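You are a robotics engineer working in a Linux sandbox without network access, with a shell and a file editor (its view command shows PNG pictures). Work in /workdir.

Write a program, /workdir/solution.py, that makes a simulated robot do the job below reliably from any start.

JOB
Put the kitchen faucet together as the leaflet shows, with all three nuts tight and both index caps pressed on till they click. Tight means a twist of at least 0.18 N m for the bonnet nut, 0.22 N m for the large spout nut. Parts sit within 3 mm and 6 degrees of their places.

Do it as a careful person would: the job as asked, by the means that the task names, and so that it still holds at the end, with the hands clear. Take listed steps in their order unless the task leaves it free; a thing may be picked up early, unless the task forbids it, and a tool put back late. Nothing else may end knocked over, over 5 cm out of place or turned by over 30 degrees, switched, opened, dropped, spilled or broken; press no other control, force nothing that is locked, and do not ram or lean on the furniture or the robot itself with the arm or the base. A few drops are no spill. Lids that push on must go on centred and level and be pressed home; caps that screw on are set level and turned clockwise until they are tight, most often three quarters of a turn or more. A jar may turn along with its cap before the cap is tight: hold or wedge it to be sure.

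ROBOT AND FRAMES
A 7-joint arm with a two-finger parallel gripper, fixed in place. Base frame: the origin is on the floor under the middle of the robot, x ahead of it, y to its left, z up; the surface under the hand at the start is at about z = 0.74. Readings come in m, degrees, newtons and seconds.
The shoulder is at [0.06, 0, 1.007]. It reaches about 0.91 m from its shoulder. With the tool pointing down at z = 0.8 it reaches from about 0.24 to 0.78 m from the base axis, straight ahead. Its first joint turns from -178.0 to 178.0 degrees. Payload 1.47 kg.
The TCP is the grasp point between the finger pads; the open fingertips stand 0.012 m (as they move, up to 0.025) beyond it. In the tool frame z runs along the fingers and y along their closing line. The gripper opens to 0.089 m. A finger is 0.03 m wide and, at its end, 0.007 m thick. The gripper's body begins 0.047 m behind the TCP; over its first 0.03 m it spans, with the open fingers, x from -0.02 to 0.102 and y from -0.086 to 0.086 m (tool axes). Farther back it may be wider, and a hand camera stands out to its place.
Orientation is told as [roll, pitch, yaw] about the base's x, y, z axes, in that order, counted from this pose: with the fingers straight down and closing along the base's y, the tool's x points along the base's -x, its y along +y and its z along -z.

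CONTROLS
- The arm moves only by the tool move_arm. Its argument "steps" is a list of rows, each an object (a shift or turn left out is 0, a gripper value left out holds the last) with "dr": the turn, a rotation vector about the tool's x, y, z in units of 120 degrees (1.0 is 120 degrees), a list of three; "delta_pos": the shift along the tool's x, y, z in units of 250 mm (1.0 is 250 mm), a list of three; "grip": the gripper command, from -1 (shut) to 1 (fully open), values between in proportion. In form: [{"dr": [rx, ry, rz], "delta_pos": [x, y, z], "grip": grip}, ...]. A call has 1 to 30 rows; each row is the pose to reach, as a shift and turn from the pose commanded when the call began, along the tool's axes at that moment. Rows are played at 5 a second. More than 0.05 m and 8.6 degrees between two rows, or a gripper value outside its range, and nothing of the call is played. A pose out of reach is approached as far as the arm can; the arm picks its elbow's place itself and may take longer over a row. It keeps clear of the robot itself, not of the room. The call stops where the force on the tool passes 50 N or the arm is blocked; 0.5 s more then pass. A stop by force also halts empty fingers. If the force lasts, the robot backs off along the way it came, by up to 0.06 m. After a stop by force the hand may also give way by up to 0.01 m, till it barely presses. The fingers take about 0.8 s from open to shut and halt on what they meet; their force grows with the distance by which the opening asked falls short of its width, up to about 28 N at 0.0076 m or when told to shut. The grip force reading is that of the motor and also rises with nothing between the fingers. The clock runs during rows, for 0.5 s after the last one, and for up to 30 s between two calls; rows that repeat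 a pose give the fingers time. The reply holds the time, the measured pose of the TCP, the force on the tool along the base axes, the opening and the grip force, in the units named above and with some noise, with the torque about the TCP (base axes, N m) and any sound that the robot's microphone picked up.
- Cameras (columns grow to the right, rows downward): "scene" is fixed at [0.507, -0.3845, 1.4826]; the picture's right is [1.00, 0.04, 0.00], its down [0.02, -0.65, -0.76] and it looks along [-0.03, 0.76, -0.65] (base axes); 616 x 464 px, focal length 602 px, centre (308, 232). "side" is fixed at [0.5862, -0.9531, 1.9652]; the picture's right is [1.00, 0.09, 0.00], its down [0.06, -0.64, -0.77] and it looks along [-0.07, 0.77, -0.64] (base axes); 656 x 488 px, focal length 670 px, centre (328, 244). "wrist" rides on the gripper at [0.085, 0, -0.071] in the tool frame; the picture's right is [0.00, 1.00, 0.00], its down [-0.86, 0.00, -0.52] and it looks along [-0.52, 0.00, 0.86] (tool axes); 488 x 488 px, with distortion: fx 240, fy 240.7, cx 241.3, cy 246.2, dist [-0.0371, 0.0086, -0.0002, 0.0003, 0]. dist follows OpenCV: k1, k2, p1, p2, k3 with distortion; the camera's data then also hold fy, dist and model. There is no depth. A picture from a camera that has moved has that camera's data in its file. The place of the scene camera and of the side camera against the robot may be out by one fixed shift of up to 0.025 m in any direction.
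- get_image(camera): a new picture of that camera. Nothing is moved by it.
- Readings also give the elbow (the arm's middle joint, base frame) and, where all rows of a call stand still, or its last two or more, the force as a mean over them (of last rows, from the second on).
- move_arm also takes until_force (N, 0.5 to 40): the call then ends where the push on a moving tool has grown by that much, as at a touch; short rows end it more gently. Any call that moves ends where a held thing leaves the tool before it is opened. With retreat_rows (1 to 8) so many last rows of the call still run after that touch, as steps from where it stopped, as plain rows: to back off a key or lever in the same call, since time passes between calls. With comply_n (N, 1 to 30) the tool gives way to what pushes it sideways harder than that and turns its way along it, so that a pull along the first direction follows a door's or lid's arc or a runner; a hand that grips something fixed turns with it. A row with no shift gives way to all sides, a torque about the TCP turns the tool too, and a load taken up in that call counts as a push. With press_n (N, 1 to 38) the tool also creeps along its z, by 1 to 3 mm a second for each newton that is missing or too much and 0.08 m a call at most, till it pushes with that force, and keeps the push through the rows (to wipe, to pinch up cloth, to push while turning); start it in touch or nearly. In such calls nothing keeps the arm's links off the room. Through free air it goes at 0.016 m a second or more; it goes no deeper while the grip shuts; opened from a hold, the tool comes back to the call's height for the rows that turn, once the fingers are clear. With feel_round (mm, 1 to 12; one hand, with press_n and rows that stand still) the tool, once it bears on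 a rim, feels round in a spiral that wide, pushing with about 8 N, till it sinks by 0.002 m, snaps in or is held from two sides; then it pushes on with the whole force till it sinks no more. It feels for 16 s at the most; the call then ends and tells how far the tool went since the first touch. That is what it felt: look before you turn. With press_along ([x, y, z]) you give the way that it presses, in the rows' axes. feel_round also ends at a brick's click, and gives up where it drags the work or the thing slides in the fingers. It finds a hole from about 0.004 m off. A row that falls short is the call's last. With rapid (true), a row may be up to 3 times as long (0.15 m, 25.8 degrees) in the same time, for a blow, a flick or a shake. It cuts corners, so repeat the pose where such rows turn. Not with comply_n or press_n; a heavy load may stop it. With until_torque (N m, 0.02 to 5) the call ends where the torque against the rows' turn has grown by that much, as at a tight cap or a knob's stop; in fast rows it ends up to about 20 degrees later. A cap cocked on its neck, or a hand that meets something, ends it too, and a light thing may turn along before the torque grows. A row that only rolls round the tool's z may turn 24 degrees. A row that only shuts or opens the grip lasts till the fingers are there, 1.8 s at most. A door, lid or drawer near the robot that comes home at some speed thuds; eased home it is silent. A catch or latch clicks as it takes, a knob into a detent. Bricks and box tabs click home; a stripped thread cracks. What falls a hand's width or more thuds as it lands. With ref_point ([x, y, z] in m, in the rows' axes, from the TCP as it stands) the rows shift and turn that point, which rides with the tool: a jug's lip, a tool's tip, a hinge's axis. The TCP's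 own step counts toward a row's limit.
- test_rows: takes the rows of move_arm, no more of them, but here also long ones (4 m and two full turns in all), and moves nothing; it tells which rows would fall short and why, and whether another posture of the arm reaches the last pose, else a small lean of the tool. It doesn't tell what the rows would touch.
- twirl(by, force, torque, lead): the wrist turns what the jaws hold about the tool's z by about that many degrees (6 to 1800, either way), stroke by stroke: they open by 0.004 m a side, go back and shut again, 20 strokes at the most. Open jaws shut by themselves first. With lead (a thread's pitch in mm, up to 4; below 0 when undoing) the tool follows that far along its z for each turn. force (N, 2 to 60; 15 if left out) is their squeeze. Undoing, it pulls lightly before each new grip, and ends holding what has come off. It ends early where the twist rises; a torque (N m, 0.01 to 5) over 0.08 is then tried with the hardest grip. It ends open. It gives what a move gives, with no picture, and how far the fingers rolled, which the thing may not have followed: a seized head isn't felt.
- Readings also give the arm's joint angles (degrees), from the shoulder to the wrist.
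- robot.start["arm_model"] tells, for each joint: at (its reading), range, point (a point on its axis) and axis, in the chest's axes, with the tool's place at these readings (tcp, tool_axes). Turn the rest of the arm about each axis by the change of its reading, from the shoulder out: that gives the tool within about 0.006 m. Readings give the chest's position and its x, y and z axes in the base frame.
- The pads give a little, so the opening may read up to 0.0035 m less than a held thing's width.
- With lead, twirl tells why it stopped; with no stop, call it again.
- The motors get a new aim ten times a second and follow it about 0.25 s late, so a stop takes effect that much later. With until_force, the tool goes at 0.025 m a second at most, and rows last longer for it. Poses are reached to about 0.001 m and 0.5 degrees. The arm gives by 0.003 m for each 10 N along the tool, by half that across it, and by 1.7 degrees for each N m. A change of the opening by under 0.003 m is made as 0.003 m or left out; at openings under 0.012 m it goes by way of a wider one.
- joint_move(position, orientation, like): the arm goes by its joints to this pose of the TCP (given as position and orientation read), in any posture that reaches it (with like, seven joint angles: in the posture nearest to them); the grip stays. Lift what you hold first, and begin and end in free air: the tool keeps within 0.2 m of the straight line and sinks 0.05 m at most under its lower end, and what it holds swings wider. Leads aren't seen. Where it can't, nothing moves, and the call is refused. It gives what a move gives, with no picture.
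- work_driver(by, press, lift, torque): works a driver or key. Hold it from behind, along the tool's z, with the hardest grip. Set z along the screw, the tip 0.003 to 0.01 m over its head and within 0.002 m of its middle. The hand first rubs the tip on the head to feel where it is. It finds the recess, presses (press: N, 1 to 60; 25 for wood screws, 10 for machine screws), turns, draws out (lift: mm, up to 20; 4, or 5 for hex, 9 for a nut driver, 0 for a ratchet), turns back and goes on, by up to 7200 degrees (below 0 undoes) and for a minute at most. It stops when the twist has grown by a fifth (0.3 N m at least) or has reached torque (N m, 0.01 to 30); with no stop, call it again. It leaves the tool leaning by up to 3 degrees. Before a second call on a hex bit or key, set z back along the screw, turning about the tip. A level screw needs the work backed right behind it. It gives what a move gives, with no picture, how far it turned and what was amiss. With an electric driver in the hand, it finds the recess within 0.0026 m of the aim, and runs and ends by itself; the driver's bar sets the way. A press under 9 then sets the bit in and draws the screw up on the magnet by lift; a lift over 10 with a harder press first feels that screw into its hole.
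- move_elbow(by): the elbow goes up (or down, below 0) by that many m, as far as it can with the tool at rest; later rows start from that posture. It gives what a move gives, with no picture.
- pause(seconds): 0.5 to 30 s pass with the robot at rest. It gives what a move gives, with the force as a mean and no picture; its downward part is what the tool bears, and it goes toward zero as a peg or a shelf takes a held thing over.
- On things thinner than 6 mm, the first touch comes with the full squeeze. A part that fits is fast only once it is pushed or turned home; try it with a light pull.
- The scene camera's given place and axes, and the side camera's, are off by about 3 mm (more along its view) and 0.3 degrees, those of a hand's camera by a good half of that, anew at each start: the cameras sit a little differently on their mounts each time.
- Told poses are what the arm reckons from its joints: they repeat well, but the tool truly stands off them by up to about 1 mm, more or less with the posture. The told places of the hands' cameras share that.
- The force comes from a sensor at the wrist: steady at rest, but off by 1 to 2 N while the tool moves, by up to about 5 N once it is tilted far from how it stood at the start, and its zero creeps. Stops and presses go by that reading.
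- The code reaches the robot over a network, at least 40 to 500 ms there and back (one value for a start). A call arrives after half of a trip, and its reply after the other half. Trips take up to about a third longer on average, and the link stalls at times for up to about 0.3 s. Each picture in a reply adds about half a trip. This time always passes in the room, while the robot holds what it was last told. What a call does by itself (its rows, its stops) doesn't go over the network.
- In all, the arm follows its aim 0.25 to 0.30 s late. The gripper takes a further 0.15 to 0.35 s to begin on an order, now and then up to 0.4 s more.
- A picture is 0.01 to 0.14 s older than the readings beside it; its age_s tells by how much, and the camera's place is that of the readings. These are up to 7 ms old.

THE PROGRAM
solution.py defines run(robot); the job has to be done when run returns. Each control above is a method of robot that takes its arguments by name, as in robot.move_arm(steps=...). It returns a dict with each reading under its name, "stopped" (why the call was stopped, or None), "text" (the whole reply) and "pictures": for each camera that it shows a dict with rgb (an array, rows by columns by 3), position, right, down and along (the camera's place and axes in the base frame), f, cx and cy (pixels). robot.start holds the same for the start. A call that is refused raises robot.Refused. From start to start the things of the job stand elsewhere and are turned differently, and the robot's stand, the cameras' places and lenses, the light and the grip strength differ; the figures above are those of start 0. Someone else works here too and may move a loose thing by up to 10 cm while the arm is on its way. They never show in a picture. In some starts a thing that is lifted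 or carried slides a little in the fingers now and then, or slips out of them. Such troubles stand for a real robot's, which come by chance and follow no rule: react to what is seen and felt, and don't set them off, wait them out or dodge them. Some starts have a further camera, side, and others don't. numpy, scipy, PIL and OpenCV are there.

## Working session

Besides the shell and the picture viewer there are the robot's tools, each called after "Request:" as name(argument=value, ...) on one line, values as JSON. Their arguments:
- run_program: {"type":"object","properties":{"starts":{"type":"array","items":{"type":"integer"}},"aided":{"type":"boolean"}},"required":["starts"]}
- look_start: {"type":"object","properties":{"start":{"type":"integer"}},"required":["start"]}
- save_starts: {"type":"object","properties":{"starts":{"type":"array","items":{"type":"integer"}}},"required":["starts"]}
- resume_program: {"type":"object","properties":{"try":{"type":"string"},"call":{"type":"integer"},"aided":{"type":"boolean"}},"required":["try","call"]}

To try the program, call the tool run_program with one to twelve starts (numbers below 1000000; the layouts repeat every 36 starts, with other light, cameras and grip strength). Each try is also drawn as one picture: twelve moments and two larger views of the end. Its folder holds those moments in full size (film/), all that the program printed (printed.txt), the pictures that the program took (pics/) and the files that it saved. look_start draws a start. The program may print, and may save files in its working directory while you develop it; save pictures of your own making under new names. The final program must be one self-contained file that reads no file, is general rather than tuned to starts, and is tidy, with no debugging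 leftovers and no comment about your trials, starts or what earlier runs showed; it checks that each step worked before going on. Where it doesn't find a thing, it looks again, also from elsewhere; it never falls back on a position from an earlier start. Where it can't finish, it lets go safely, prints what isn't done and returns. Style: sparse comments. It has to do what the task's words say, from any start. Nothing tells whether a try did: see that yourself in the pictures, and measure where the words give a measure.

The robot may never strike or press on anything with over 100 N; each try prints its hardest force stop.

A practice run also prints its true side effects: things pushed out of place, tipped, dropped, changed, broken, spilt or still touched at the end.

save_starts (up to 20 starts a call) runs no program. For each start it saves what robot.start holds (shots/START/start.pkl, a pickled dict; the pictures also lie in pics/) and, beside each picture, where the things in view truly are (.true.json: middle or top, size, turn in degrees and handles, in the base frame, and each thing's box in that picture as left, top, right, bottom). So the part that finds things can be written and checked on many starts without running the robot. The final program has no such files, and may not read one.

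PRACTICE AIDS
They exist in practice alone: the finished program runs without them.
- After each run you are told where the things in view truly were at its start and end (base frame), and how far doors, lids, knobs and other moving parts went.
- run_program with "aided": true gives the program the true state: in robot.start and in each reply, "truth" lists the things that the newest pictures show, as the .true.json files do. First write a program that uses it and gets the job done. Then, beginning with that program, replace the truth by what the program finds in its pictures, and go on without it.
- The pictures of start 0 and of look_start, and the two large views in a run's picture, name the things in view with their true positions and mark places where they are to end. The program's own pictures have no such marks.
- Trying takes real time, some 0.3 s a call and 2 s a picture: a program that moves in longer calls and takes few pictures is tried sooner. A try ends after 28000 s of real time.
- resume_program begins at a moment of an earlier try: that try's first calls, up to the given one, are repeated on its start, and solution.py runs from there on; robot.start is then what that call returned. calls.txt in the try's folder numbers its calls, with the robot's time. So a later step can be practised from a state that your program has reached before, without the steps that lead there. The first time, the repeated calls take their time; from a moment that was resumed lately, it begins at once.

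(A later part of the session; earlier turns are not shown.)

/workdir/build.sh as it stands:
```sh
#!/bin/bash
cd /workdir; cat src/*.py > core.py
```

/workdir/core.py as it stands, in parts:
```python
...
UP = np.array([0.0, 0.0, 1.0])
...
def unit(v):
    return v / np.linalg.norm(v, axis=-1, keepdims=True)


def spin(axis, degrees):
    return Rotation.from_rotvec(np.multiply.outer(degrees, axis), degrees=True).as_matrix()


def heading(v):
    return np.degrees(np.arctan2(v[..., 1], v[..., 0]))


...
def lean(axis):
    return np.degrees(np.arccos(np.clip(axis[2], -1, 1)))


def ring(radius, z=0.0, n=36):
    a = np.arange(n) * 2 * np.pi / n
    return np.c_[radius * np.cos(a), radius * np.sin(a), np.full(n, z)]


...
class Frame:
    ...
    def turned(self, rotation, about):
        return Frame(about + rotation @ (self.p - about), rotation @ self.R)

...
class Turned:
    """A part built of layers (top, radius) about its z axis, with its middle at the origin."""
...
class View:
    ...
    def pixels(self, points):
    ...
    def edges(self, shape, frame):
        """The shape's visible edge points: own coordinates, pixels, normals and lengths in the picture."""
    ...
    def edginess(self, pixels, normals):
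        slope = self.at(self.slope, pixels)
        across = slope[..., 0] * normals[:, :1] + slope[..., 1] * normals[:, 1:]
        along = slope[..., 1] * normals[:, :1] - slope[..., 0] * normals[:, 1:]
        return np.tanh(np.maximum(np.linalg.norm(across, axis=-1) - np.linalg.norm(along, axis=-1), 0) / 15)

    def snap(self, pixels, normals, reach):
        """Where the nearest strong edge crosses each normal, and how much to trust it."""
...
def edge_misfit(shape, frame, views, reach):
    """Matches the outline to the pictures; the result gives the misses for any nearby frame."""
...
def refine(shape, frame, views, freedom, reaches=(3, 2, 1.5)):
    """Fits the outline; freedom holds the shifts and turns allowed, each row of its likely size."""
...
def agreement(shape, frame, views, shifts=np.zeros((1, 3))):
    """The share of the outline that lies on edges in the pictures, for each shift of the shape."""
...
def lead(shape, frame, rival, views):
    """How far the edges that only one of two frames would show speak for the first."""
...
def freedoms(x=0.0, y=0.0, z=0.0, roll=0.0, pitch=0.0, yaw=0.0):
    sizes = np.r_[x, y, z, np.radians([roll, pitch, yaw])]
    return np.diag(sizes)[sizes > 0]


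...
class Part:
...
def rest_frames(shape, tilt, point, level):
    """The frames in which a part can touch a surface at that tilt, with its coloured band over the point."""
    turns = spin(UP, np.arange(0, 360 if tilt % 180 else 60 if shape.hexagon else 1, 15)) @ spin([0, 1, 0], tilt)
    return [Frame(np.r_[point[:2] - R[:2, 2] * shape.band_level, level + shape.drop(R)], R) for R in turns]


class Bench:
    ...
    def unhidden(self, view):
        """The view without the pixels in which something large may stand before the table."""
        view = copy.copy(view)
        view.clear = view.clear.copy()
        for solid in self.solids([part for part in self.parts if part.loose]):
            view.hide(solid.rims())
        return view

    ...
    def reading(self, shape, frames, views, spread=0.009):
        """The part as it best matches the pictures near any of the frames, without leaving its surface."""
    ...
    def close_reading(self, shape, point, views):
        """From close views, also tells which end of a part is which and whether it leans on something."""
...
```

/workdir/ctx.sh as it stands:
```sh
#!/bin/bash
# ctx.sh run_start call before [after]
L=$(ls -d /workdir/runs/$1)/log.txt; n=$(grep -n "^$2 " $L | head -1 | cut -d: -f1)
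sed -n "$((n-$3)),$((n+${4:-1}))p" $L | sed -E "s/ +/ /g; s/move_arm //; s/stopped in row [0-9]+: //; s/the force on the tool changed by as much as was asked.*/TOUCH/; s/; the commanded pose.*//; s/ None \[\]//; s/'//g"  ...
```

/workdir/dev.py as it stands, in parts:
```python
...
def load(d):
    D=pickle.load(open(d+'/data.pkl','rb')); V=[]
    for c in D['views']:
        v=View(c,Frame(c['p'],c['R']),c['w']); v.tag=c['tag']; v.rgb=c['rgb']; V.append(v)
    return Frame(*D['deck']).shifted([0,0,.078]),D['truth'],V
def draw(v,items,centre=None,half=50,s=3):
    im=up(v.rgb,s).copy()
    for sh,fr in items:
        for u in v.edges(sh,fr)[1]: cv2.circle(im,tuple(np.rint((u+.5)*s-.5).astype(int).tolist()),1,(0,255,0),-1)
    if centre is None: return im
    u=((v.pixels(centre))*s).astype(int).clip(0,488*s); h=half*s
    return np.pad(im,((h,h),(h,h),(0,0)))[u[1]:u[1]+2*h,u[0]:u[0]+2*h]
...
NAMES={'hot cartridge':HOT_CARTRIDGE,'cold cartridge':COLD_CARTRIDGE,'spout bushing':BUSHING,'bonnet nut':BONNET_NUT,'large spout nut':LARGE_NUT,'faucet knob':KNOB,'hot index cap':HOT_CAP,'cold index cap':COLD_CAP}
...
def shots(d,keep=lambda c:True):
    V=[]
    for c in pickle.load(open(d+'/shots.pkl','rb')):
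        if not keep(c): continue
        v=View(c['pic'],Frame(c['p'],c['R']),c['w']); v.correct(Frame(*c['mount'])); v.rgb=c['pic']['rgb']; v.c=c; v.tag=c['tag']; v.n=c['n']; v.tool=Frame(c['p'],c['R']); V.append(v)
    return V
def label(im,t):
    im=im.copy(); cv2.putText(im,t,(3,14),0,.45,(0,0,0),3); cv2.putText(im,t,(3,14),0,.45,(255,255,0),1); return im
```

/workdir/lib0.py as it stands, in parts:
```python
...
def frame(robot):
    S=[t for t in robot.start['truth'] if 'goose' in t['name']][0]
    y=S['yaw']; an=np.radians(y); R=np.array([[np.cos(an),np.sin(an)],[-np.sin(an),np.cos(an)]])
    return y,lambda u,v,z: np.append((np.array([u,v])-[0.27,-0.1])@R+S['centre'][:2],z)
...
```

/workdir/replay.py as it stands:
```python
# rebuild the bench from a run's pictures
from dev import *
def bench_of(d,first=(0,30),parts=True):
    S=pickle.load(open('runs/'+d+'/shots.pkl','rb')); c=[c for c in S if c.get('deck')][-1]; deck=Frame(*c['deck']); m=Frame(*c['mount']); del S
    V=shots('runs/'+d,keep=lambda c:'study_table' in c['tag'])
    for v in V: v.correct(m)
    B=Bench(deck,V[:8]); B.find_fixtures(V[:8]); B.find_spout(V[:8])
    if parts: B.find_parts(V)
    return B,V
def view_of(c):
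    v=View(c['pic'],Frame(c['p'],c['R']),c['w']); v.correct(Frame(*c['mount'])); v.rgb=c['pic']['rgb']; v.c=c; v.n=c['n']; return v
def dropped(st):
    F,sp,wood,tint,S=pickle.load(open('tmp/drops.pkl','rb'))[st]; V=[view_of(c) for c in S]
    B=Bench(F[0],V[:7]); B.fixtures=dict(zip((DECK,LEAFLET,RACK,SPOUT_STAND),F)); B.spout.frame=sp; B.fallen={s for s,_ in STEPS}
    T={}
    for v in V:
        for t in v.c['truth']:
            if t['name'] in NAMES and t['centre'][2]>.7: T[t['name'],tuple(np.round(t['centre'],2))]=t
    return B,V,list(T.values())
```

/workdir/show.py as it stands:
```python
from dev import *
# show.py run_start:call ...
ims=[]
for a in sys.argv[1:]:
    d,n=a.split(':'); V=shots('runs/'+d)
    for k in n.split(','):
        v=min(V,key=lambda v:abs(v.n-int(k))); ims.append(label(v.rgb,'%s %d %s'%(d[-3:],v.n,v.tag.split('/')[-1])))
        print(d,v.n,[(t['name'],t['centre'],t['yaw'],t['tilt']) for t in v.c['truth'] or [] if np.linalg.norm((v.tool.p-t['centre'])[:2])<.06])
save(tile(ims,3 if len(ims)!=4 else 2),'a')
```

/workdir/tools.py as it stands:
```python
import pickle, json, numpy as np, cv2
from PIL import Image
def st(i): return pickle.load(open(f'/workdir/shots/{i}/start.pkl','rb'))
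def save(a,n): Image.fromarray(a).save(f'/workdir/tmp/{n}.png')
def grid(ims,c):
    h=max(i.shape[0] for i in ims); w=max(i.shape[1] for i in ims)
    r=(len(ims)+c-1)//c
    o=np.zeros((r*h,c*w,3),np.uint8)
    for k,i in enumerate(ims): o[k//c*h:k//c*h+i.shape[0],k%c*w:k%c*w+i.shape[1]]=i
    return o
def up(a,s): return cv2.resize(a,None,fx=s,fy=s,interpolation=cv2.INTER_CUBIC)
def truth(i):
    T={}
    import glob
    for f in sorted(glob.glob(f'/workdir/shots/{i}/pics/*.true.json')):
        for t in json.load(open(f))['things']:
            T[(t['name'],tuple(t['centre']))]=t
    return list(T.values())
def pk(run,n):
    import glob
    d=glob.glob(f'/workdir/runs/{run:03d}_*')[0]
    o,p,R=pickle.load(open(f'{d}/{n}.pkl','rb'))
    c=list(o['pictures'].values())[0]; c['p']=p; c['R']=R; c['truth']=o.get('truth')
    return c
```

```bash
cd /workdir && cat > crop.py <<'E'
from dev import *
# crop.py run:call,call  name  -> zoomed crops round the true place of a part
ims=[]; name=sys.argv[1]; half=int(sys.argv[2])
for a in sys.argv[3:]:
    d,n=a.split(':'); N=[int(k) for k in n.split(',')]; V=shots('runs/'+d,keep=lambda c:c['n'] in N)
    for v in V:
        T=[t for t in v.c['truth'] if name in t['name']]
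        t=min(T,key=lambda t:np.linalg.norm(v.tool.p-t['centre'])) if T else None
        print(d,v.n,t and (t['centre'],t['yaw'],t['tilt']))
        im=draw(v,[],np.array(t['centre']) if t else v.tool.p,half,max(300//(2*half),1)); ims.append(label(im,'%s %d'%(d[-3:],v.n)))
save(tile(ims,4),'a')
E
python crop.py "cold index" 50 024_start103:804,807,810,813,816 024_start107:736,739,742,$(grep -A12 "> inspect" runs/024_start107/log.txt | grep get_image | awk '$1>707 && $1<735{printf "%s,",$1}')0,882,885; grep -n "> inspect" runs/024_start107/log.txt
```

```text
024_start103 804 ([0.603, 0.191, 0.749], 39.0, 90)
024_start103 807 ([0.603, 0.191, 0.749], 39.0, 90)
024_start103 810 ([0.603, 0.191, 0.749], 39.0, 90)
024_start103 813 ([0.603, 0.191, 0.749], 39.0, 90)
024_start103 816 ([0.603, 0.191, 0.749], 39.0, 90)
024_start107 726 ([0.83, 0.045, 0.749], 103.0, 90)
024_start107 730 ([0.83, 0.045, 0.749], 103.0, 90)
024_start107 732 ([0.83, 0.045, 0.749], 103.0, 90)
024_start107 736 ([0.83, 0.045, 0.749], 103.0, 90)
024_start107 739 ([0.83, 0.045, 0.749], 103.0, 90)
024_start107 742 ([0.83, 0.045, 0.749], 103.0, 90)
31:    > inspect #28 t54
38:    > inspect #34 t70
698:        > inspect #606 t1173
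738:        > inspect #635 t1228
856:      > inspect #724 t1381
910:        > inspect #763 t1464
982:        > inspect #819 t1607
1014:        > inspect #844 t1659
1050:        > inspect #873 t1720
1103:        > inspect #915 t1794
1149:        > inspect #950 t1857
1195:        > inspect #985 t1921
1242:        > inspect #1021 t1988
1288:        > inspect #1056 t2052
```

View /workdir/tmp/a.png

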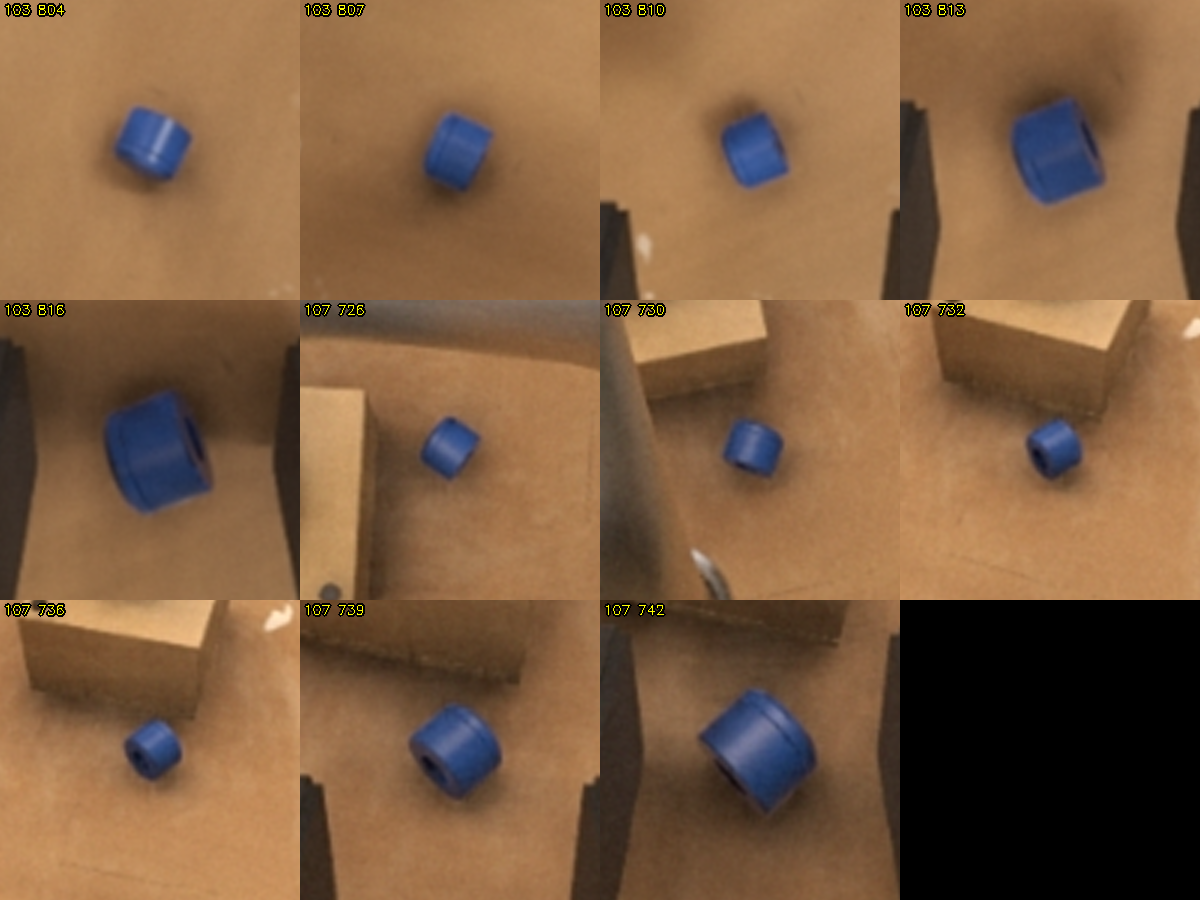

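```bash
cd /workdir && cat > t53.py <<'E'
from replay import *
import re
def inspections(d):
    rows=open('runs/'+d+'/log.txt').read().splitlines(); out=[]
    for r in rows:
        if '> inspect' in r: out.append([]); on=True
        elif re.match(r'\s+[>!]',r): on=False
        elif 'get_image' in r and out and on: out[-1].append(int(r.split()[0]))
    return out
if __name__=='__main__':
  ims=[]
  for d,N in (('024_start103',[804,807]),('024_start107',[726,730,732])):
    B,_=bench_of(d,parts=False); V=[B.unhidden(v) for v in shots('runs/'+d,keep=lambda c:c['n'] in N)]
    t=[t for t in V[0].c['truth'] if 'cold index' in t['name']][0]; pt=np.array(t['centre']); sh=COLD_CAP
    R={tilt:B.reading(sh,rest_frames(sh,tilt,pt,B.level),V) for tilt in (0,90,180)}
    best=B.close_reading(sh,pt,V)
    for k,p in list(R.items())+[('best',best)]: print(d,k,p.frame.p-pt,round(lean(p.frame.axis)),round(heading(p.frame.axis)),round(p.score,2),round(lead(sh,p.frame,R[0].frame,V),2))
    ims+=[draw(v,[(sh,p.frame)],pt,25,6) for p in (R[90],best) for v in V[:2]]
  save(tile(ims,4),'a')
E
python t53.py
```

```text
024_start103 0 [ 0.0013 -0.0005 -0.0016] 0 0 0.62 0.0
024_start103 90 [ 0.0015 -0.0013  0.001 ] 90 -51 0.68 0.02
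024_start103 180 [ 0.0002  0.0004 -0.0016] 180 0 0.36 -0.07
024_start103 best [ 0.0013 -0.0005 -0.0016] 0 0 0.62 0.0
024_start107 0 [ 0.0015  0.     -0.0009] 0 0 0.66 0.0
024_start107 90 [ 0.0012 -0.0003  0.0017] 90 11 0.68 0.02
024_start107 180 [ 0.0009  0.0002 -0.0009] 180 0 0.47 -0.03
024_start107 best [ 0.0015  0.     -0.0009] 0 0 0.66 0.0
```

View /workdir/tmp/a.png

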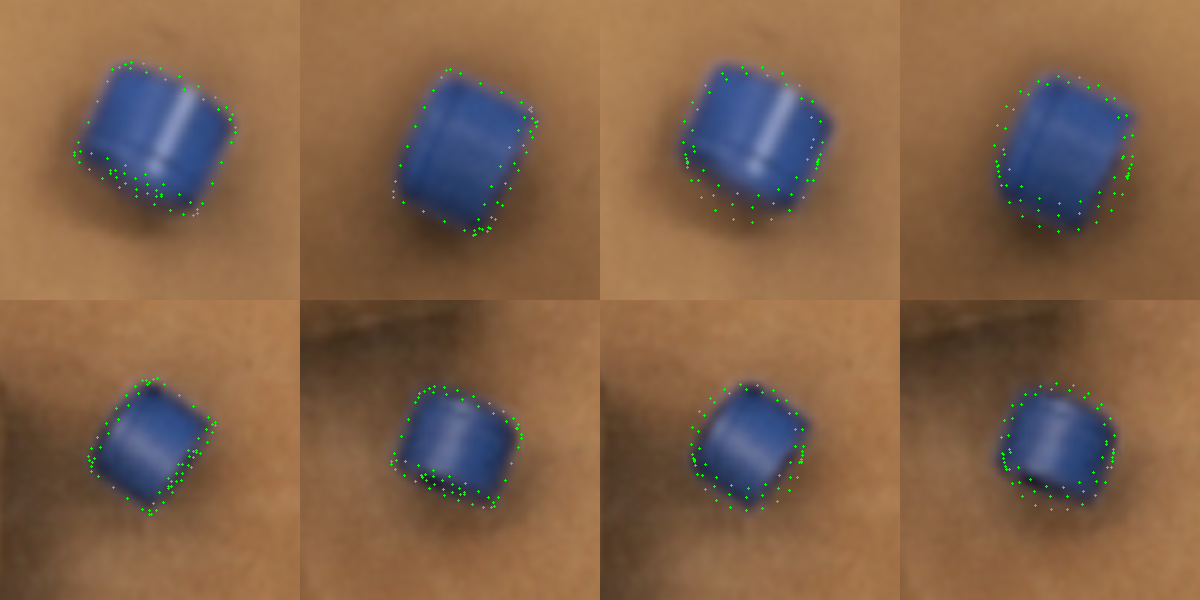

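```bash
cd /workdir && cat t51.py; echo ------; cat t52.py; echo -----; python - <<'E'
import pickle
S=pickle.load(open('runs/024_start103/shots.pkl','rb'))
c=[c for c in S if c['n']==816][0]
for t in c['truth']:
    if 'cap' in t['name'] or 'knob' in t['name']: print(t)
E
ls -la tmp/*.pkl
```

```text
from replay import *
ims=[]
for st in sys.argv[1:]:
    B,V,T=dropped(st)
    for t in T:
        sh=NAMES[t['name']]; c=np.array(t['centre']); p=Part(sh,Frame(c))
        near=[B.unhidden(v) for v in V if np.linalg.norm(v.camera.p-c)<.27]; near=[v for v in near if B.shows(p,[v])]
        near=sorted(near,key=lambda v:np.linalg.norm(v.camera.p-c))[:2]
        if not near or 'cart' in sh.name: continue
        t0=time.time(); q=B.close_reading(sh,c+[.003,.002,0],near); e=np.linalg.norm(q.frame.p-c)*1e3
        print(st,'%-12s t%3d -> t%3d  %.2f e%.0f n%d %.1fs'%(sh.name,t['tilt'],lean(q.frame.axis),q.score,e,len(near),time.time()-t0),'' if abs(t['tilt']-lean(q.frame.axis))<12 else 'WRONG',flush=True)
        if t['tilt']>20 or lean(q.frame.axis)>10: ims.append(label(draw(near[0],[(sh,q.frame)],c,22 if 'cap' in sh.name else 44,4 if 'cap' in sh.name else 2),st+' %d/%d'%(t['tilt'],lean(q.frame.axis))))
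save(tile(ims,8),'a'+sys.argv[1])
------
from replay import *
ims=[]
for st in ('38','42','48','57'):
    B,V,T=dropped(st)
    for t in T:
        sh=NAMES[t['name']]; c=np.array(t['centre']); p=Part(sh,Frame(c))
        near=[B.unhidden(v) for v in V if np.linalg.norm(v.camera.p-c)<.27]; near=[v for v in near if B.shows(p,[v])]
        near=sorted(near,key=lambda v:np.linalg.norm(v.camera.p-c))[:2]
        if not near or 'cart' not in sh.name: continue
        q=B.close_reading(sh,c,near); e=np.linalg.norm(q.frame.p-c)*1e3
        print(st,'%-12s t%3d -> t%3d  %.2f a%.2f e%.0f n%d'%(sh.name,t['tilt'],lean(q.frame.axis),q.score,agreement(sh,q.frame,near)[0],e,len(near)),flush=True)
        ims.append(label(draw(near[0],[(sh,q.frame)],c,60,3),st+' %d/%d'%(t['tilt'],lean(q.frame.axis))))
save(tile(ims,4),'a')
-----
{'name': 'faucet knob', 'centre': [0.575, 0.436, 0.845], 'size': [0.047, 0.045, 0.024], 'yaw': 123.0, 'tilt': 0, 'foot_top_z': [0.833, 0.857]}
{'name': 'faucet knob', 'centre': [0.719, 0.292, 0.845], 'size': [0.047, 0.045, 0.024], 'yaw': 94.0, 'tilt': 0, 'foot_top_z': [0.833, 0.857]}
{'name': 'hot index cap', 'centre': [0.576, 0.436, 0.865], 'size': [0.019, 0.019, 0.014], 'yaw': -96.0, 'tilt': 0, 'foot_top_z': [0.858, 0.872]}
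{'name': 'cold index cap', 'centre': [0.603, 0.191, 0.749], 'size': [0.019, 0.019, 0.014], 'yaw': 39.0, 'tilt': 90, 'foot_top_z': [0.738, 0.76]}
-rw-r--r-- 1 agent agent      2888 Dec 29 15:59 tmp/b77.pkl
-rw-r--r-- 1 agent agent 187143730 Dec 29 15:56 tmp/close.pkl
-rw-r--r-- 1 agent agent  76687046 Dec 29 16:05 tmp/drops.pkl
-rw-r--r-- 1 agent agent  34432166 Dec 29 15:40 tmp/first.pkl
-rw-r--r-- 1 agent agent 333479507 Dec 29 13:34 tmp/knob.pkl
```

```bash
cd /workdir && cat > t54.py <<'E'
from replay import *
ims=[]
for d,N,h in (('024_start103',[807,813,816],-51),('024_start107',[732,739,742],191)):
    B,_=bench_of(d,parts=False); V=[B.unhidden(v) for v in shots('runs/'+d,keep=lambda c:c['n'] in N)]
    t=[t for t in V[0].c['truth'] if 'cold index' in t['name']][0]; pt=np.array(t['centre'])
    for r,r2,hb,H in ((.0096,.0083,.0125,.014),(.009,.0083,.0125,.014),(.0093,.0083,.0125,.014),(.0093,.0085,.0105,.014),(.0093,.0088,.0105,.014),(.0093,.008,.013,.014),(.0093,.008,.0125,.0135),(.0091,.008,.0125,.0135)):
        sh=Turned('c','blue',[(hb,r),(H,r2)],0,(.004,0))
        f=Frame(pt,spin(UP,h)@spin([0,1,0],90)); f=refine(sh,f,V,freedoms(.004,.004,.002,0,0,8),(4,3,2,1.5,1.5))
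        m=edge_misfit(sh,f,V,2)(f); print(d,r,r2,hb,H,(f.p-pt)*1e3,round(heading(f.axis)),round(np.abs(m).mean(),3),round(agreement(sh,f,V)[0],3))
        if r==.0093 and hb==.0125 and H==.014: ims+=[draw(v,[(sh,f)],pt,28,7) for v in V]
save(tile(ims,3),'a')
E
python t54.py
```

```text
024_start103 0.0096 0.0083 0.0125 0.014 [ 1.101  -1.2219  0.2322] -52 0.381 0.576
024_start103 0.009 0.0083 0.0125 0.014 [ 1.3034 -1.1333  1.1862] -53 0.372 0.605
024_start103 0.0093 0.0083 0.0125 0.014 [ 1.2251 -1.1928  0.7342] -52 0.356 0.587
024_start103 0.0093 0.0085 0.0105 0.014 [ 1.0627 -1.1136  0.561 ] -53 0.282 0.55
024_start103 0.0093 0.0088 0.0105 0.014 [ 1.0893 -1.0861  0.5539] -53 0.346 0.681
024_start103 0.0093 0.008 0.013 0.014 [ 1.2456 -1.2157  0.7298] -52 0.341 0.639
024_start103 0.0093 0.008 0.0125 0.0135 [ 1.3026 -1.2244  0.8776] -52 0.353 0.628
024_start103 0.0091 0.008 0.0125 0.0135 [ 1.3784 -1.168   1.1776] -52 0.346 0.629
024_start107 0.0096 0.0083 0.0125 0.014 [ 0.347  -0.3256  0.1985] -171 0.442 0.566
024_start107 0.009 0.0083 0.0125 0.014 [ 0.3829 -0.4314  0.7334] -170 0.367 0.587
024_start107 0.0093 0.0083 0.0125 0.014 [ 0.4323 -0.3489  0.3915] -170 0.386 0.587
024_start107 0.0093 0.0085 0.0105 0.014 [ 0.755  -0.0973  0.015 ] -170 0.347 0.542
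024_start107 0.0093 0.0088 0.0105 0.014 [ 0.9374 -0.0252 -0.1414] -170 0.36 0.677
024_start107 0.0093 0.008 0.013 0.014 [ 0.4409 -0.3492  0.4606] -170 0.351 0.623
024_start107 0.0093 0.008 0.0125 0.0135 [ 0.37   -0.4897  0.6839] -169 0.351 0.635
024_start107 0.0091 0.008 0.0125 0.0135 [ 0.3614 -0.5215  0.8629] -169 0.334 0.635
```

View /workdir/tmp/a.png

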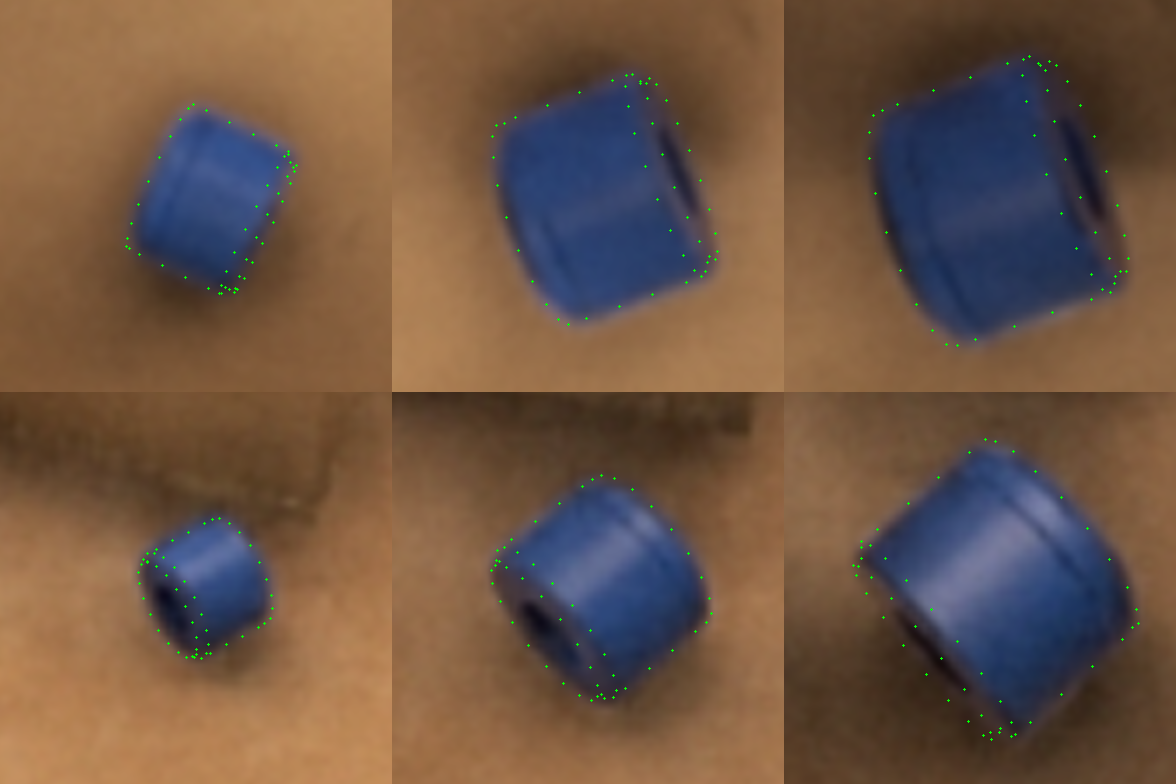

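```bash
cd /workdir && sed -i 's/\[807,813,816\],-51/[807,813,816],129/; s/\[732,739,742\],191/[732,739,742],11/' t54.py && python t54.py
```

```text
024_start103 0.0096 0.0083 0.0125 0.014 [ 0.8315 -0.8134  0.3005] 128 0.375 0.671
024_start103 0.009 0.0083 0.0125 0.014 [ 1.1248 -0.8467  1.2284] 128 0.382 0.674
024_start103 0.0093 0.0083 0.0125 0.014 [ 0.9885 -0.8329  0.8005] 128 0.365 0.671
024_start103 0.0093 0.0085 0.0105 0.014 [ 1.0734 -0.9276  0.7482] 128 0.323 0.577
024_start103 0.0093 0.0088 0.0105 0.014 [ 1.1235 -0.9852  0.6468] 128 0.337 0.677
024_start103 0.0093 0.008 0.013 0.014 [ 0.9803 -0.8209  0.7536] 128 0.321 0.707
024_start103 0.0093 0.008 0.0125 0.0135 [ 1.0529 -0.7959  1.0177] 129 0.337 0.688
024_start103 0.0091 0.008 0.0125 0.0135 [ 1.1391 -0.7903  1.3022] 129 0.342 0.686
024_start107 0.0096 0.0083 0.0125 0.014 [ 1.3664  0.0278 -0.4003] 12 0.465 0.672
024_start107 0.009 0.0083 0.0125 0.014 [ 1.2581 -0.1932  0.398 ] 12 0.446 0.669
024_start107 0.0093 0.0083 0.0125 0.014 [ 1.2904 -0.211   0.1866] 12 0.434 0.658
024_start107 0.0093 0.0085 0.0105 0.014 [ 1.2454 -0.1351 -0.0048] 12 0.504 0.57
024_start107 0.0093 0.0088 0.0105 0.014 [ 1.2342 -0.0045 -0.4528] 11 0.455 0.672
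024_start107 0.0093 0.008 0.013 0.014 [ 1.2766 -0.0768 -0.1344] 12 0.412 0.692
024_start107 0.0093 0.008 0.0125 0.0135 [ 1.155  -0.3185  0.4167] 13 0.407 0.685
024_start107 0.0091 0.008 0.0125 0.0135 [ 1.1477 -0.3154  0.5944] 12 0.406 0.683
```

```bash
cd /workdir && cat > mkins.py <<'E'
# collect inspections of the given runs: tmp/ins/RUN_k.pkl
from replay import *
from t53 import inspections
import os; os.makedirs('tmp/ins',exist_ok=True)
for d in sys.argv[1:]:
    d=d.split('/')[-1]; I=[N for N in inspections(d) if N]
    if not I: continue
    B,_=bench_of(d,parts=False); S={c['n']:c for c in pickle.load(open('runs/'+d+'/shots.pkl','rb'))}
    for N in I:
        C=[S[n] for n in N]; V=[view_of(c) for c in C]
        # aim point: nearest to the sight rays
        A=np.zeros((3,3)); b=np.zeros(3)
        for v,c in zip(V,C):
            r=c['R']@SIGHT; P=np.eye(3)-np.outer(r,r); A+=P; b+=P@v.camera.p
        aim=np.linalg.solve(A+1e-6*np.diag([0,0,1]),b+1e-6*np.array([0,0,.755]))
        T=[t for c in C for t in c['truth'] if t['name'] in NAMES and np.linalg.norm((t['centre']-aim)[:2])<.03 and t['centre'][2]<.8]
        t=min(T,key=lambda t:np.linalg.norm((t['centre']-aim)[:2])) if T else None
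        for c in C: c.pop('truth',None)
        pickle.dump(([B.fixtures[k] for k in (DECK,LEAFLET,RACK,SPOUT_STAND)],B.spout.frame,B.wood,B.wood_tint,aim,t,C),open('tmp/ins/%s_%04d.pkl'%(d,N[0]),'wb'))
        print(d,N,t and (t['name'],t['tilt'],t['yaw']))
E
cat >> replay.py <<'E'
def inspection(f):
    F,sp,wood,tint,aim,t,C=pickle.load(open(f,'rb')); V=[view_of(c) for c in C]
    B=Bench.__new__(Bench); B.fixtures=dict(zip((DECK,LEAFLET,RACK,SPOUT_STAND),F)); B.spout=Part(SPOUT,sp); B.parts=[B.spout]; B.fallen={s for s,_ in STEPS}; B.wood,B.wood_tint=wood,tint; B.blocked=[]
    return B,[B.unhidden(v) for v in V],aim,t
E
python mkins.py runs/024_start* | tr -d "'" | sed 's/024_start//' | column -c 200
```

```text
bash: column: command not found
```

```bash
cd /workdir && python mkins.py runs/024_start* | tr -d "'" | sed 's/024_start//' | paste -sd';' | fold -w 220
```

```text
102 [30, 32] (bonnet nut, 0, 74.0);102 [578, 581] (faucet knob, 0, 70.0);102 [610, 612] (faucet knob, 0, -132.0);103 [31, 34] (large spout nut, 0, -156.0);103 [66, 70] (hot cartridge, 0, 4.0);103 [327, 330] (bonnet nut, 
0, 121.0);103 [654, 656] None;103 [676, 679, 682] (faucet knob, 90, -105.0);103 [714, 716] (faucet knob, 0, 76.0);103 [804, 807] (cold index cap, 90, 39.0);103 [839, 843] (cold index cap, 88, 7.0);103 [875, 878] (cold in
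dex cap, 88, 8.0);103 [910, 914] (cold index cap, 88, 8.0);103 [946, 950] (cold index cap, 88, 8.0);103 [982, 985] (cold index cap, 88, 8.0);103 [1017, 1019] (cold index cap, 88, 8.0);103 [1052, 1055] (cold index cap, 88
, 8.0);104 [30, 32] (faucet knob, 0, 23.0);104 [34, 36] (bonnet nut, 0, -76.0);104 [39, 43] (bonnet nut, 0, 113.0);105 [30, 32] (bonnet nut, 0, -99.0);105 [65, 69] (hot cartridge, 0, 38.0);105 [104, 106, 108] (hot cartri
dge, 81, -88.0);105 [137, 139, 141] (hot cartridge, 81, -88.0);106 [31, 34] (large spout nut, 0, 142.0);107 [30, 32, 34] (cold cartridge, 81, 32.0);107 [37, 40] (bonnet nut, 0, 50.0);107 [608, 611] (faucet knob, 0, -10.0
);107 [638, 641] (faucet knob, 0, 31.0);107 [726, 730] (cold index cap, 90, 103.0);107 [766, 769] (cold index cap, 90, 102.0);107 [821, 825, 828] (cold index cap, 90, 6.0);107 [848, 851, 855] (cold index cap, 90, 64.0);1
07 [877, 880, 884] (cold index cap, 90, -116.0);107 [917, 920] (cold index cap, 88, -139.0);107 [952, 955] (cold index cap, 88, -138.0);107 [987, 990] (cold index cap, 88, -138.0);107 [1023, 1026] (cold index cap, 88, -1
38.0);107 [1058, 1061] (cold index cap, 88, -138.0);112 [30, 33] (hot cartridge, 0, 58.0);113 [30, 33] (bonnet nut, 0, 45.0);130 [30, 32] None;130 [35, 37] None;130 [39, 42] (large spout nut, 0, -93.0);130 [644, 646] (fa
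ucet knob, 0, -67.0)
```

```bash
cd /workdir && sed -i 's/^CAP = .*/CAP = [(0.013, 0.0094), (0.014, 0.0082)]/' src/b_shapes.py && ./build.sh && cat > t55.py <<'E'
from replay import *
def sharp(shape,frame,views,sig=.9,reach=3):
    tot=n=0
    for v in views:
        _,px,nm,ln=v.edges(shape,frame)
        if len(px):
            f,tr=v.snap(px,nm,reach); d=np.linalg.norm(f-px,axis=1)
            tot+=(v.edginess(f,nm)*np.exp(-(d/sig)**2))@ln; n+=ln.sum()
    return tot/max(n,1e-9)
def support(shape,frame,views,sig=.9):
    """picture edges explained, not counted twice"""
    tot=0
    for v in views:
        _,px,nm,ln=v.edges(shape,frame)
        if len(px):
            f,tr=v.snap(px,nm,3); d=np.linalg.norm(f-px,axis=1); w=np.exp(-(d/sig)**2)
            share=(np.exp(-(np.linalg.norm(f[:,None]-f,axis=2)/1.5)**2)*ln*w).sum(1)/2.66
            tot+=(v.edginess(f,nm)*w/np.maximum(share,1))@ln
    return tot
if __name__=='__main__':
  for f in sorted(glob.glob('tmp/ins/*')):
    B,V,aim,t=inspection(f)
    if not t or sys.argv[1] not in t['name']: continue
    sh=NAMES[t['name']]; pt=np.array(t['centre'])
    R=[B.reading(sh,rest_frames(sh,tilt,pt,B.level),V) for tilt in (0,180,sh.side_lean)]
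    R.append(B.reading(sh,[R[2].frame.turned(spin(UP,180),R[2].frame.p)],V,.0036))
    F=[refine(sh,p.frame,V,freedoms(.002,.002,.0007,0,0,5*(k>1 or sh.hexagon)),(2,1.5,1.5)) for k,p in enumerate(R)]
    print(f[-17:-4],t['tilt'],t['yaw'],len(V),'h%4d'%heading(F[2].axis),' '.join('%.2f'%p.score for p in R),'|',' '.join('%.2f'%sharp(sh,x,V) for x in F),'|',' '.join('%3.0f'%support(sh,x,V) for x in F))
E
python t55.py cap; python t55.py knob; python t55.py nut; python t55.py cart
```

```text
start103_0804 90 39.0 2 h -50 0.62 0.42 0.71 0.70 | 0.30 0.25 0.52 0.57 |  75  57  95  98
start103_0839 88 7.0 2 h 103 0.58 0.42 0.71 0.70 | 0.26 0.23 0.50 0.47 |  66  51  94  89
start103_0875 88 8.0 2 h 104 0.57 0.42 0.72 0.71 | 0.27 0.22 0.48 0.46 |  71  48  91  86
start103_0910 88 8.0 2 h 103 0.56 0.37 0.71 0.69 | 0.24 0.22 0.50 0.48 |  65  50  92  91
start103_0946 88 8.0 2 h 104 0.54 0.36 0.69 0.67 | 0.25 0.20 0.48 0.46 |  63  46  89  88
start103_0982 88 8.0 2 h -76 0.58 0.39 0.69 0.70 | 0.25 0.20 0.44 0.46 |  65  46  85  89
start103_1017 88 8.0 2 h 104 0.53 0.38 0.72 0.70 | 0.22 0.25 0.54 0.56 |  51  45  90  92
start103_1052 88 8.0 2 h 103 0.62 0.42 0.71 0.70 | 0.25 0.24 0.49 0.49 |  69  53  92  92
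start107_0726 90 103.0 2 h  13 0.67 0.49 0.75 0.71 | 0.32 0.29 0.55 0.53 |  69  58  93  89
start107_0766 90 102.0 2 h  11 0.70 0.46 0.77 0.73 | 0.33 0.31 0.54 0.54 |  74  64  95  91
start107_0821 90 6.0 3 h  95 0.63 0.51 0.75 0.77 | 0.34 0.32 0.56 0.63 | 125 110 162 166
start107_0848 90 64.0 3 h -26 0.60 0.50 0.84 0.79 | 0.25 0.31 0.73 0.62 |  94  90 162 151
start107_0877 90 -116.0 3 h 153 0.56 0.45 0.77 0.75 | 0.23 0.28 0.62 0.59 |  87  80 149 143
start107_0917 88 -139.0 2 h -55 0.65 0.45 0.74 0.76 | 0.28 0.28 0.54 0.53 |  72  62 103 105
start107_0952 88 -138.0 2 h 125 0.67 0.55 0.75 0.73 | 0.29 0.30 0.53 0.52 |  74  67 105 102
start107_0987 88 -138.0 2 h -54 0.65 0.47 0.71 0.74 | 0.29 0.29 0.52 0.54 |  74  65 101 106
start107_1023 88 -138.0 2 h 125 0.65 0.51 0.75 0.73 | 0.29 0.30 0.56 0.56 |  73  67 107 104
start107_1058 88 -138.0 2 h 125 0.65 0.52 0.74 0.73 | 0.29 0.29 0.55 0.54 |  73  66 107 105
start102_0578 0 70.0 2 h -71 0.71 0.44 0.24 0.22 | 0.44 0.26 0.12 0.12 | 285 153  60  56
start102_0610 0 -132.0 2 h -20 0.73 0.46 0.17 0.21 | 0.52 0.26 0.10 0.14 | 331 150  53  72
start103_0676 90 -105.0 3 h 164 0.19 0.13 0.46 0.37 | 0.11 0.13 0.37 0.26 | 118 115 261 187
start103_0714 0 76.0 2 h  -6 0.61 0.38 0.17 0.19 | 0.36 0.20 0.12 0.12 | 237 121  59  59
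start104_0030 0 23.0 2 h -25 0.57 0.39 0.18 0.18 | 0.36 0.25 0.11 0.11 | 234 147  54  54
start107_0608 0 -10.0 2 h  51 0.73 0.43 0.17 0.21 | 0.45 0.24 0.13 0.14 | 278 146  59  65
start107_0638 0 31.0 2 h 104 0.69 0.43 0.18 0.22 | 0.44 0.26 0.12 0.13 | 276 152  55  59
start130_0644 0 -67.0 2 h  41 0.74 0.47 0.25 0.20 | 0.57 0.24 0.11 0.16 | 338 144  55  77
start102_0030 0 74.0 2 h -81 0.49 0.29 0.11 0.04 | 0.36 0.20 0.10 0.10 | 234 117  73  69
start103_0031 0 -156.0 2 h  49 0.81 0.54 0.00 0.10 | 0.60 0.38 0.11 0.13 | 345 194  72  82
start103_0327 0 121.0 2 h  66 0.69 0.39 0.23 0.23 | 0.56 0.31 0.13 0.12 | 242 125  65  59
start104_0034 0 -76.0 2 h -47 0.41 0.20 0.18 0.16 | 0.32 0.15 0.14 0.13 | 163  63  56  50
start104_0039 0 113.0 2 h-126 0.47 0.29 0.10 0.12 | 0.42 0.25 0.17 0.09 | 223 112  57  52
start105_0030 0 -99.0 2 h  12 0.79 0.49 0.26 0.26 | 0.63 0.36 0.14 0.15 | 290 147  74  72
start106_0031 0 142.0 2 h -15 0.61 0.15 0.00 0.00 | 0.52 0.13 0.13 0.14 | 282  74  61  64
start107_0037 0 50.0 2 h 149 0.72 0.39 0.28 0.24 | 0.57 0.30 0.16 0.14 | 267 117  70  60
start113_0030 0 45.0 2 h  35 0.85 0.55 0.35 0.30 | 0.63 0.40 0.14 0.17 | 291 167  65  72
start130_0039 0 -93.0 2 h 111 0.77 0.45 0.00 0.00 | 0.60 0.34 0.16 0.17 | 308 165  74  73
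start103_0066 0 4.0 2 h-145 0.58 0.24 0.14 0.00 | 0.42 0.13 0.09 0.07 | 137  41  45  38
start105_0065 0 38.0 2 h  51 0.70 0.37 0.03 0.00 | 0.45 0.19 0.03 0.07 | 111  55   4   0
start105_0104 81 -88.0 3 h 167 0.16 0.07 0.41 0.00 | 0.14 0.12 0.23 0.19 |  60  61 185 137
start105_0137 81 -88.0 3 h 171 0.15 0.08 0.42 0.00 | 0.14 0.11 0.22 0.16 |  58  57 167 119
start107_0030 81 32.0 3 h 135 0.20 0.03 0.53 0.00 | 0.16 0.11 0.31 0.17 |  66  58 213 128
start112_0030 0 58.0 2 h -27 0.61 0.25 0.17 0.04 | 0.35 0.19 0.09 0.09 | 120  67  46  46
```

```bash
cd /workdir && cat > t56.py <<'E'
from replay import *
ims=[]
for f in sorted(glob.glob('tmp/ins/*')):
    B,V,aim,t=inspection(f)
    if not t or 'cap' not in t['name']: continue
    sh=NAMES[t['name']]; pt=np.array(t['centre'])
    R=[B.reading(sh,rest_frames(sh,90,pt,B.level),V)]
    R.append(B.reading(sh,[R[0].frame.turned(spin(UP,180),R[0].frame.p)],V,.0036)); out=[]
    for p in R:
        fr=p.frame
        for v in V:
            facing=-unit(v.camera.p-fr.p)@fr.axis
            if facing>.3:
                i,o=(np.median(v.at(v.image,v.pixels(fr.out(ring(r,-.007,12)))).sum(1)) for r in (.0015,.0065))
                out.append('h%d f%.2f %.2f'%(heading(fr.axis),facing,i/o)); ims.append(label(draw(v,[],pt,20,4),'%.2f %.2f'%(facing,i/o)))
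    print(f[-17:-4],out)
save(tile(ims,8),'a')
E
python t56.py
```

```text
start103_0804 []
start103_0839 []
start103_0875 []
start103_0910 []
start103_0946 []
start103_0982 []
start103_1017 []
start103_1052 []
start107_0726 []
start107_0766 []
start107_0821 []
start107_0848 []
start107_0877 []
start107_0917 []
start107_0952 []
start107_0987 []
start107_1023 []
start107_1058 []Traceback (most recent call last):
  File "/workdir/t56.py", line 17, in <module>
    save(tile(ims,8),'a')
         ~~~~^^^^^^^
  File "/workdir/tools.py", line 6, in grid
    h=max(i.shape[0] for i in ims); w=max(i.shape[1] for i in ims)
ValueError: max() iterable argument is empty
```

```bash
cd /workdir && ./ctx.sh 024_start112 107 13 3; ./ctx.sh 024_start113 109 11 3;  ./ctx.sh 024_start105 116 8 1
```

```text
 > still_there bushing #96 t182
97 get_image {camera: wrist}
98 1 {} t184.0 [0.1017 0.4334 0.7896] [ -0.4 0. -95. ] F [-0.3 0.2 0.5] T [-0.03 -0.02 0.01] w 0.0329
99 5 {} t185.7 [0.1022 0.4331 0.8695] [ 0. 0.1 -95.1] F [-0.2 0.2 0.1] T [-0.01 -0.02 0. ] w 0.0329
 > insert middle #99 t186
100 14 {} t189.2 [0.3588 0.3981 0.8862] [ 0. -0.1 -126.4] F [-0.2 0.2 0.3] T [-0.01 -0.03 0.01] w 0.0329
101 2 {} t190.2 [0.3981 0.3988 0.8826] [ 0. 0.3 -130.2] F [-0.2 0.2 0.3] T [-0.02 -0.03 0.01] w 0.0329
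102 get_image {camera: wrist}
 > sink #102 t190
103 2 {until_force: 6} t191.7 [0.3988 0.3984 0.8714] [ 0.1 -0.2 -130.2] F [-0.3 0.3 0.5] T [-0.03 -0.03 0.01] w 0.0329
104 3 {until_force: 2.5} t192.9 [0.3992 0.3983 0.8671] [ 0.1 -0.2 -130.3] F [-0.5 0.1 0.8] T [-0.02 -0.05 0.01] w 0.0329 TOUCH
105 10 {press_n: 16, feel_round: 3} t210.1 [0.3997 0.4011 0.8655] [ 0.5 0.4 -126.6] F [4.9 0. 6.5] T [-0.02 -0.2 0.02] w 0.0325
106 20 {press_n: 16, comply_n: 1.5} t214.7 [0.4013 0.4034 0.8644] [ 0.5 -1.5 -127.2] F [ 1.8 2.2 15.5] T [-0.1 -0.17 0.05] w 0.0325
107 10 {press_n: 16, feel_round: 3} t231.6 [0.4049 0.407 0.8606] [ -0.5 -3.9 -126. ] F [ 0.9 -2.9 9.5] T [-0.23 -0.02 0.1 ] w 0.0325
 ! sink the bushing slid off its place
 > recover #107 t232
 > free_hand #107 t232
100 get_image {camera: wrist}
101 1 {} t204.4 [0.4046 0.265 0.7889] [ 0.3 0. -175.3] F [-0.2 -0.4 0.2] T [ 0.06 -0.04 0. ] w 0.0338
102 5 {} t206.1 [0.4035 0.2637 0.869 ] [ 0.1 0.2 -174.9] F [-0.1 0. 0. ] T [ 0.01 -0.03 0. ] w 0.0338
 > insert middle #102 t206
103 9 {} t208.6 [0.564 0.1885 0.8845] [ -0.4 0.1 -165.7] F [-0.2 -0.2 -0.1] T [ 0.03 -0.05 0. ] w 0.0338
104 3 {} t210.0 [0.6122 0.1866 0.8815] [ -0.1 0. -161.6] F [-0.3 -0.1 0.1] T [ 0.01 -0.04 0. ] w 0.0338
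105 get_image {camera: wrist}
 > sink #105 t210
106 2 {until_force: 6} t211.4 [0.6119 0.1856 0.8715] [ 0.3 -0.5 -161.2] F [-0.3 -0.1 0. ] T [ 0.01 -0.06 0. ] w 0.0338
107 3 {until_force: 2.5} t212.6 [0.6122 0.1858 0.8667] [ 0.3 -0.5 -161.2] F [-0.2 -0.1 0.4] T [ 0.01 -0.02 0. ] w 0.0335 TOUCH
108 10 {press_n: 16, feel_round: 3} t229.9 [0.6124 0.1877 0.8643] [ 1. 0.4 -159.2] F [ 6.2 -7.6 8.6] T [-0.24 -0.22 -0.01] w 0.0331
109 20 {press_n: 16, comply_n: 1.5} t234.5 [0.6231 0.1863 0.8565] [ -4.6 -0.9 -158.2] F [ 1.8 -3.2 15. ] T [-0.1 -0.01 0.15] w 0.0328
 ! sink the bushing slid off its place
 > recover #109 t234
 > free_hand #109 t234
110 2 {} t224.0 [0.3775 0.4514 0.8504] [ -0.3 20.2 169.1] F [-0.8 0.5 1.1] T [-0.05 -0.05 -0.02] w 0.0189
111 2 {} t225.3 [0.4083 0.4441 0.8544] [ 0.2 29.9 171.3] F [-1.2 0.8 1.8] T [-0.09 -0.03 -0.06] w 0.0189
 > spot_again hot cartridge #111 t225
112 get_image {camera: wrist}
113 2 {} t228.1 [0.4094 0.444 0.8535] [ 0.2 29.9 170.7] F [-0.9 0.8 1.8] T [-0.08 0. -0.05] w 0.0189
114 4 {until_force: 6} t231.0 [0.4091 0.4434 0.8091] [ -0.1 30.2 170.5] F [-1.1 0.2 1.5] T [ 0.01 -0.02 0. ] w 0.0189
 > still_there hot cartridge #114 t231
115 get_image {camera: wrist}
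116 3 {until_force: 5} t234.3 [0.4081 0.4452 0.78 ] [ -0.1 30.1 170.6] F [-1.1 0.5 1.9] T [-0.04 0. -0.03] w 0.0189 TOUCH
 ! pick the fingers met something on the way to the hot cartridge
```

```bash
cd /workdir && python show.py 024_start103:305,308 024_start107:125,128 024_start130:50,53 024_start105:113,115 | cut -c1-250
```

```text
024_start103 305 [('bonnet nut', [0.653, 0.176, 0.752], 121.0, 0)]
024_start103 308 []
024_start107 125 [('bonnet nut', [0.453, 0.256, 0.752], 50.0, 0)]
024_start107 128 []
024_start130 50 [('hot cartridge', [0.233, 0.675, 0.777], 118.0, 0)]
024_start130 53 [('hot cartridge', [0.233, 0.675, 0.777], 118.0, 0)]
024_start105 112 [('hot cartridge', [0.436, 0.439, 0.755], -88.0, 81), ('faucet knob', [0.413, 0.397, 0.752], -55.0, 0)]
024_start105 115 [('hot cartridge', [0.436, 0.439, 0.755], -88.0, 81), ('faucet knob', [0.413, 0.397, 0.752], -55.0, 0)]
```

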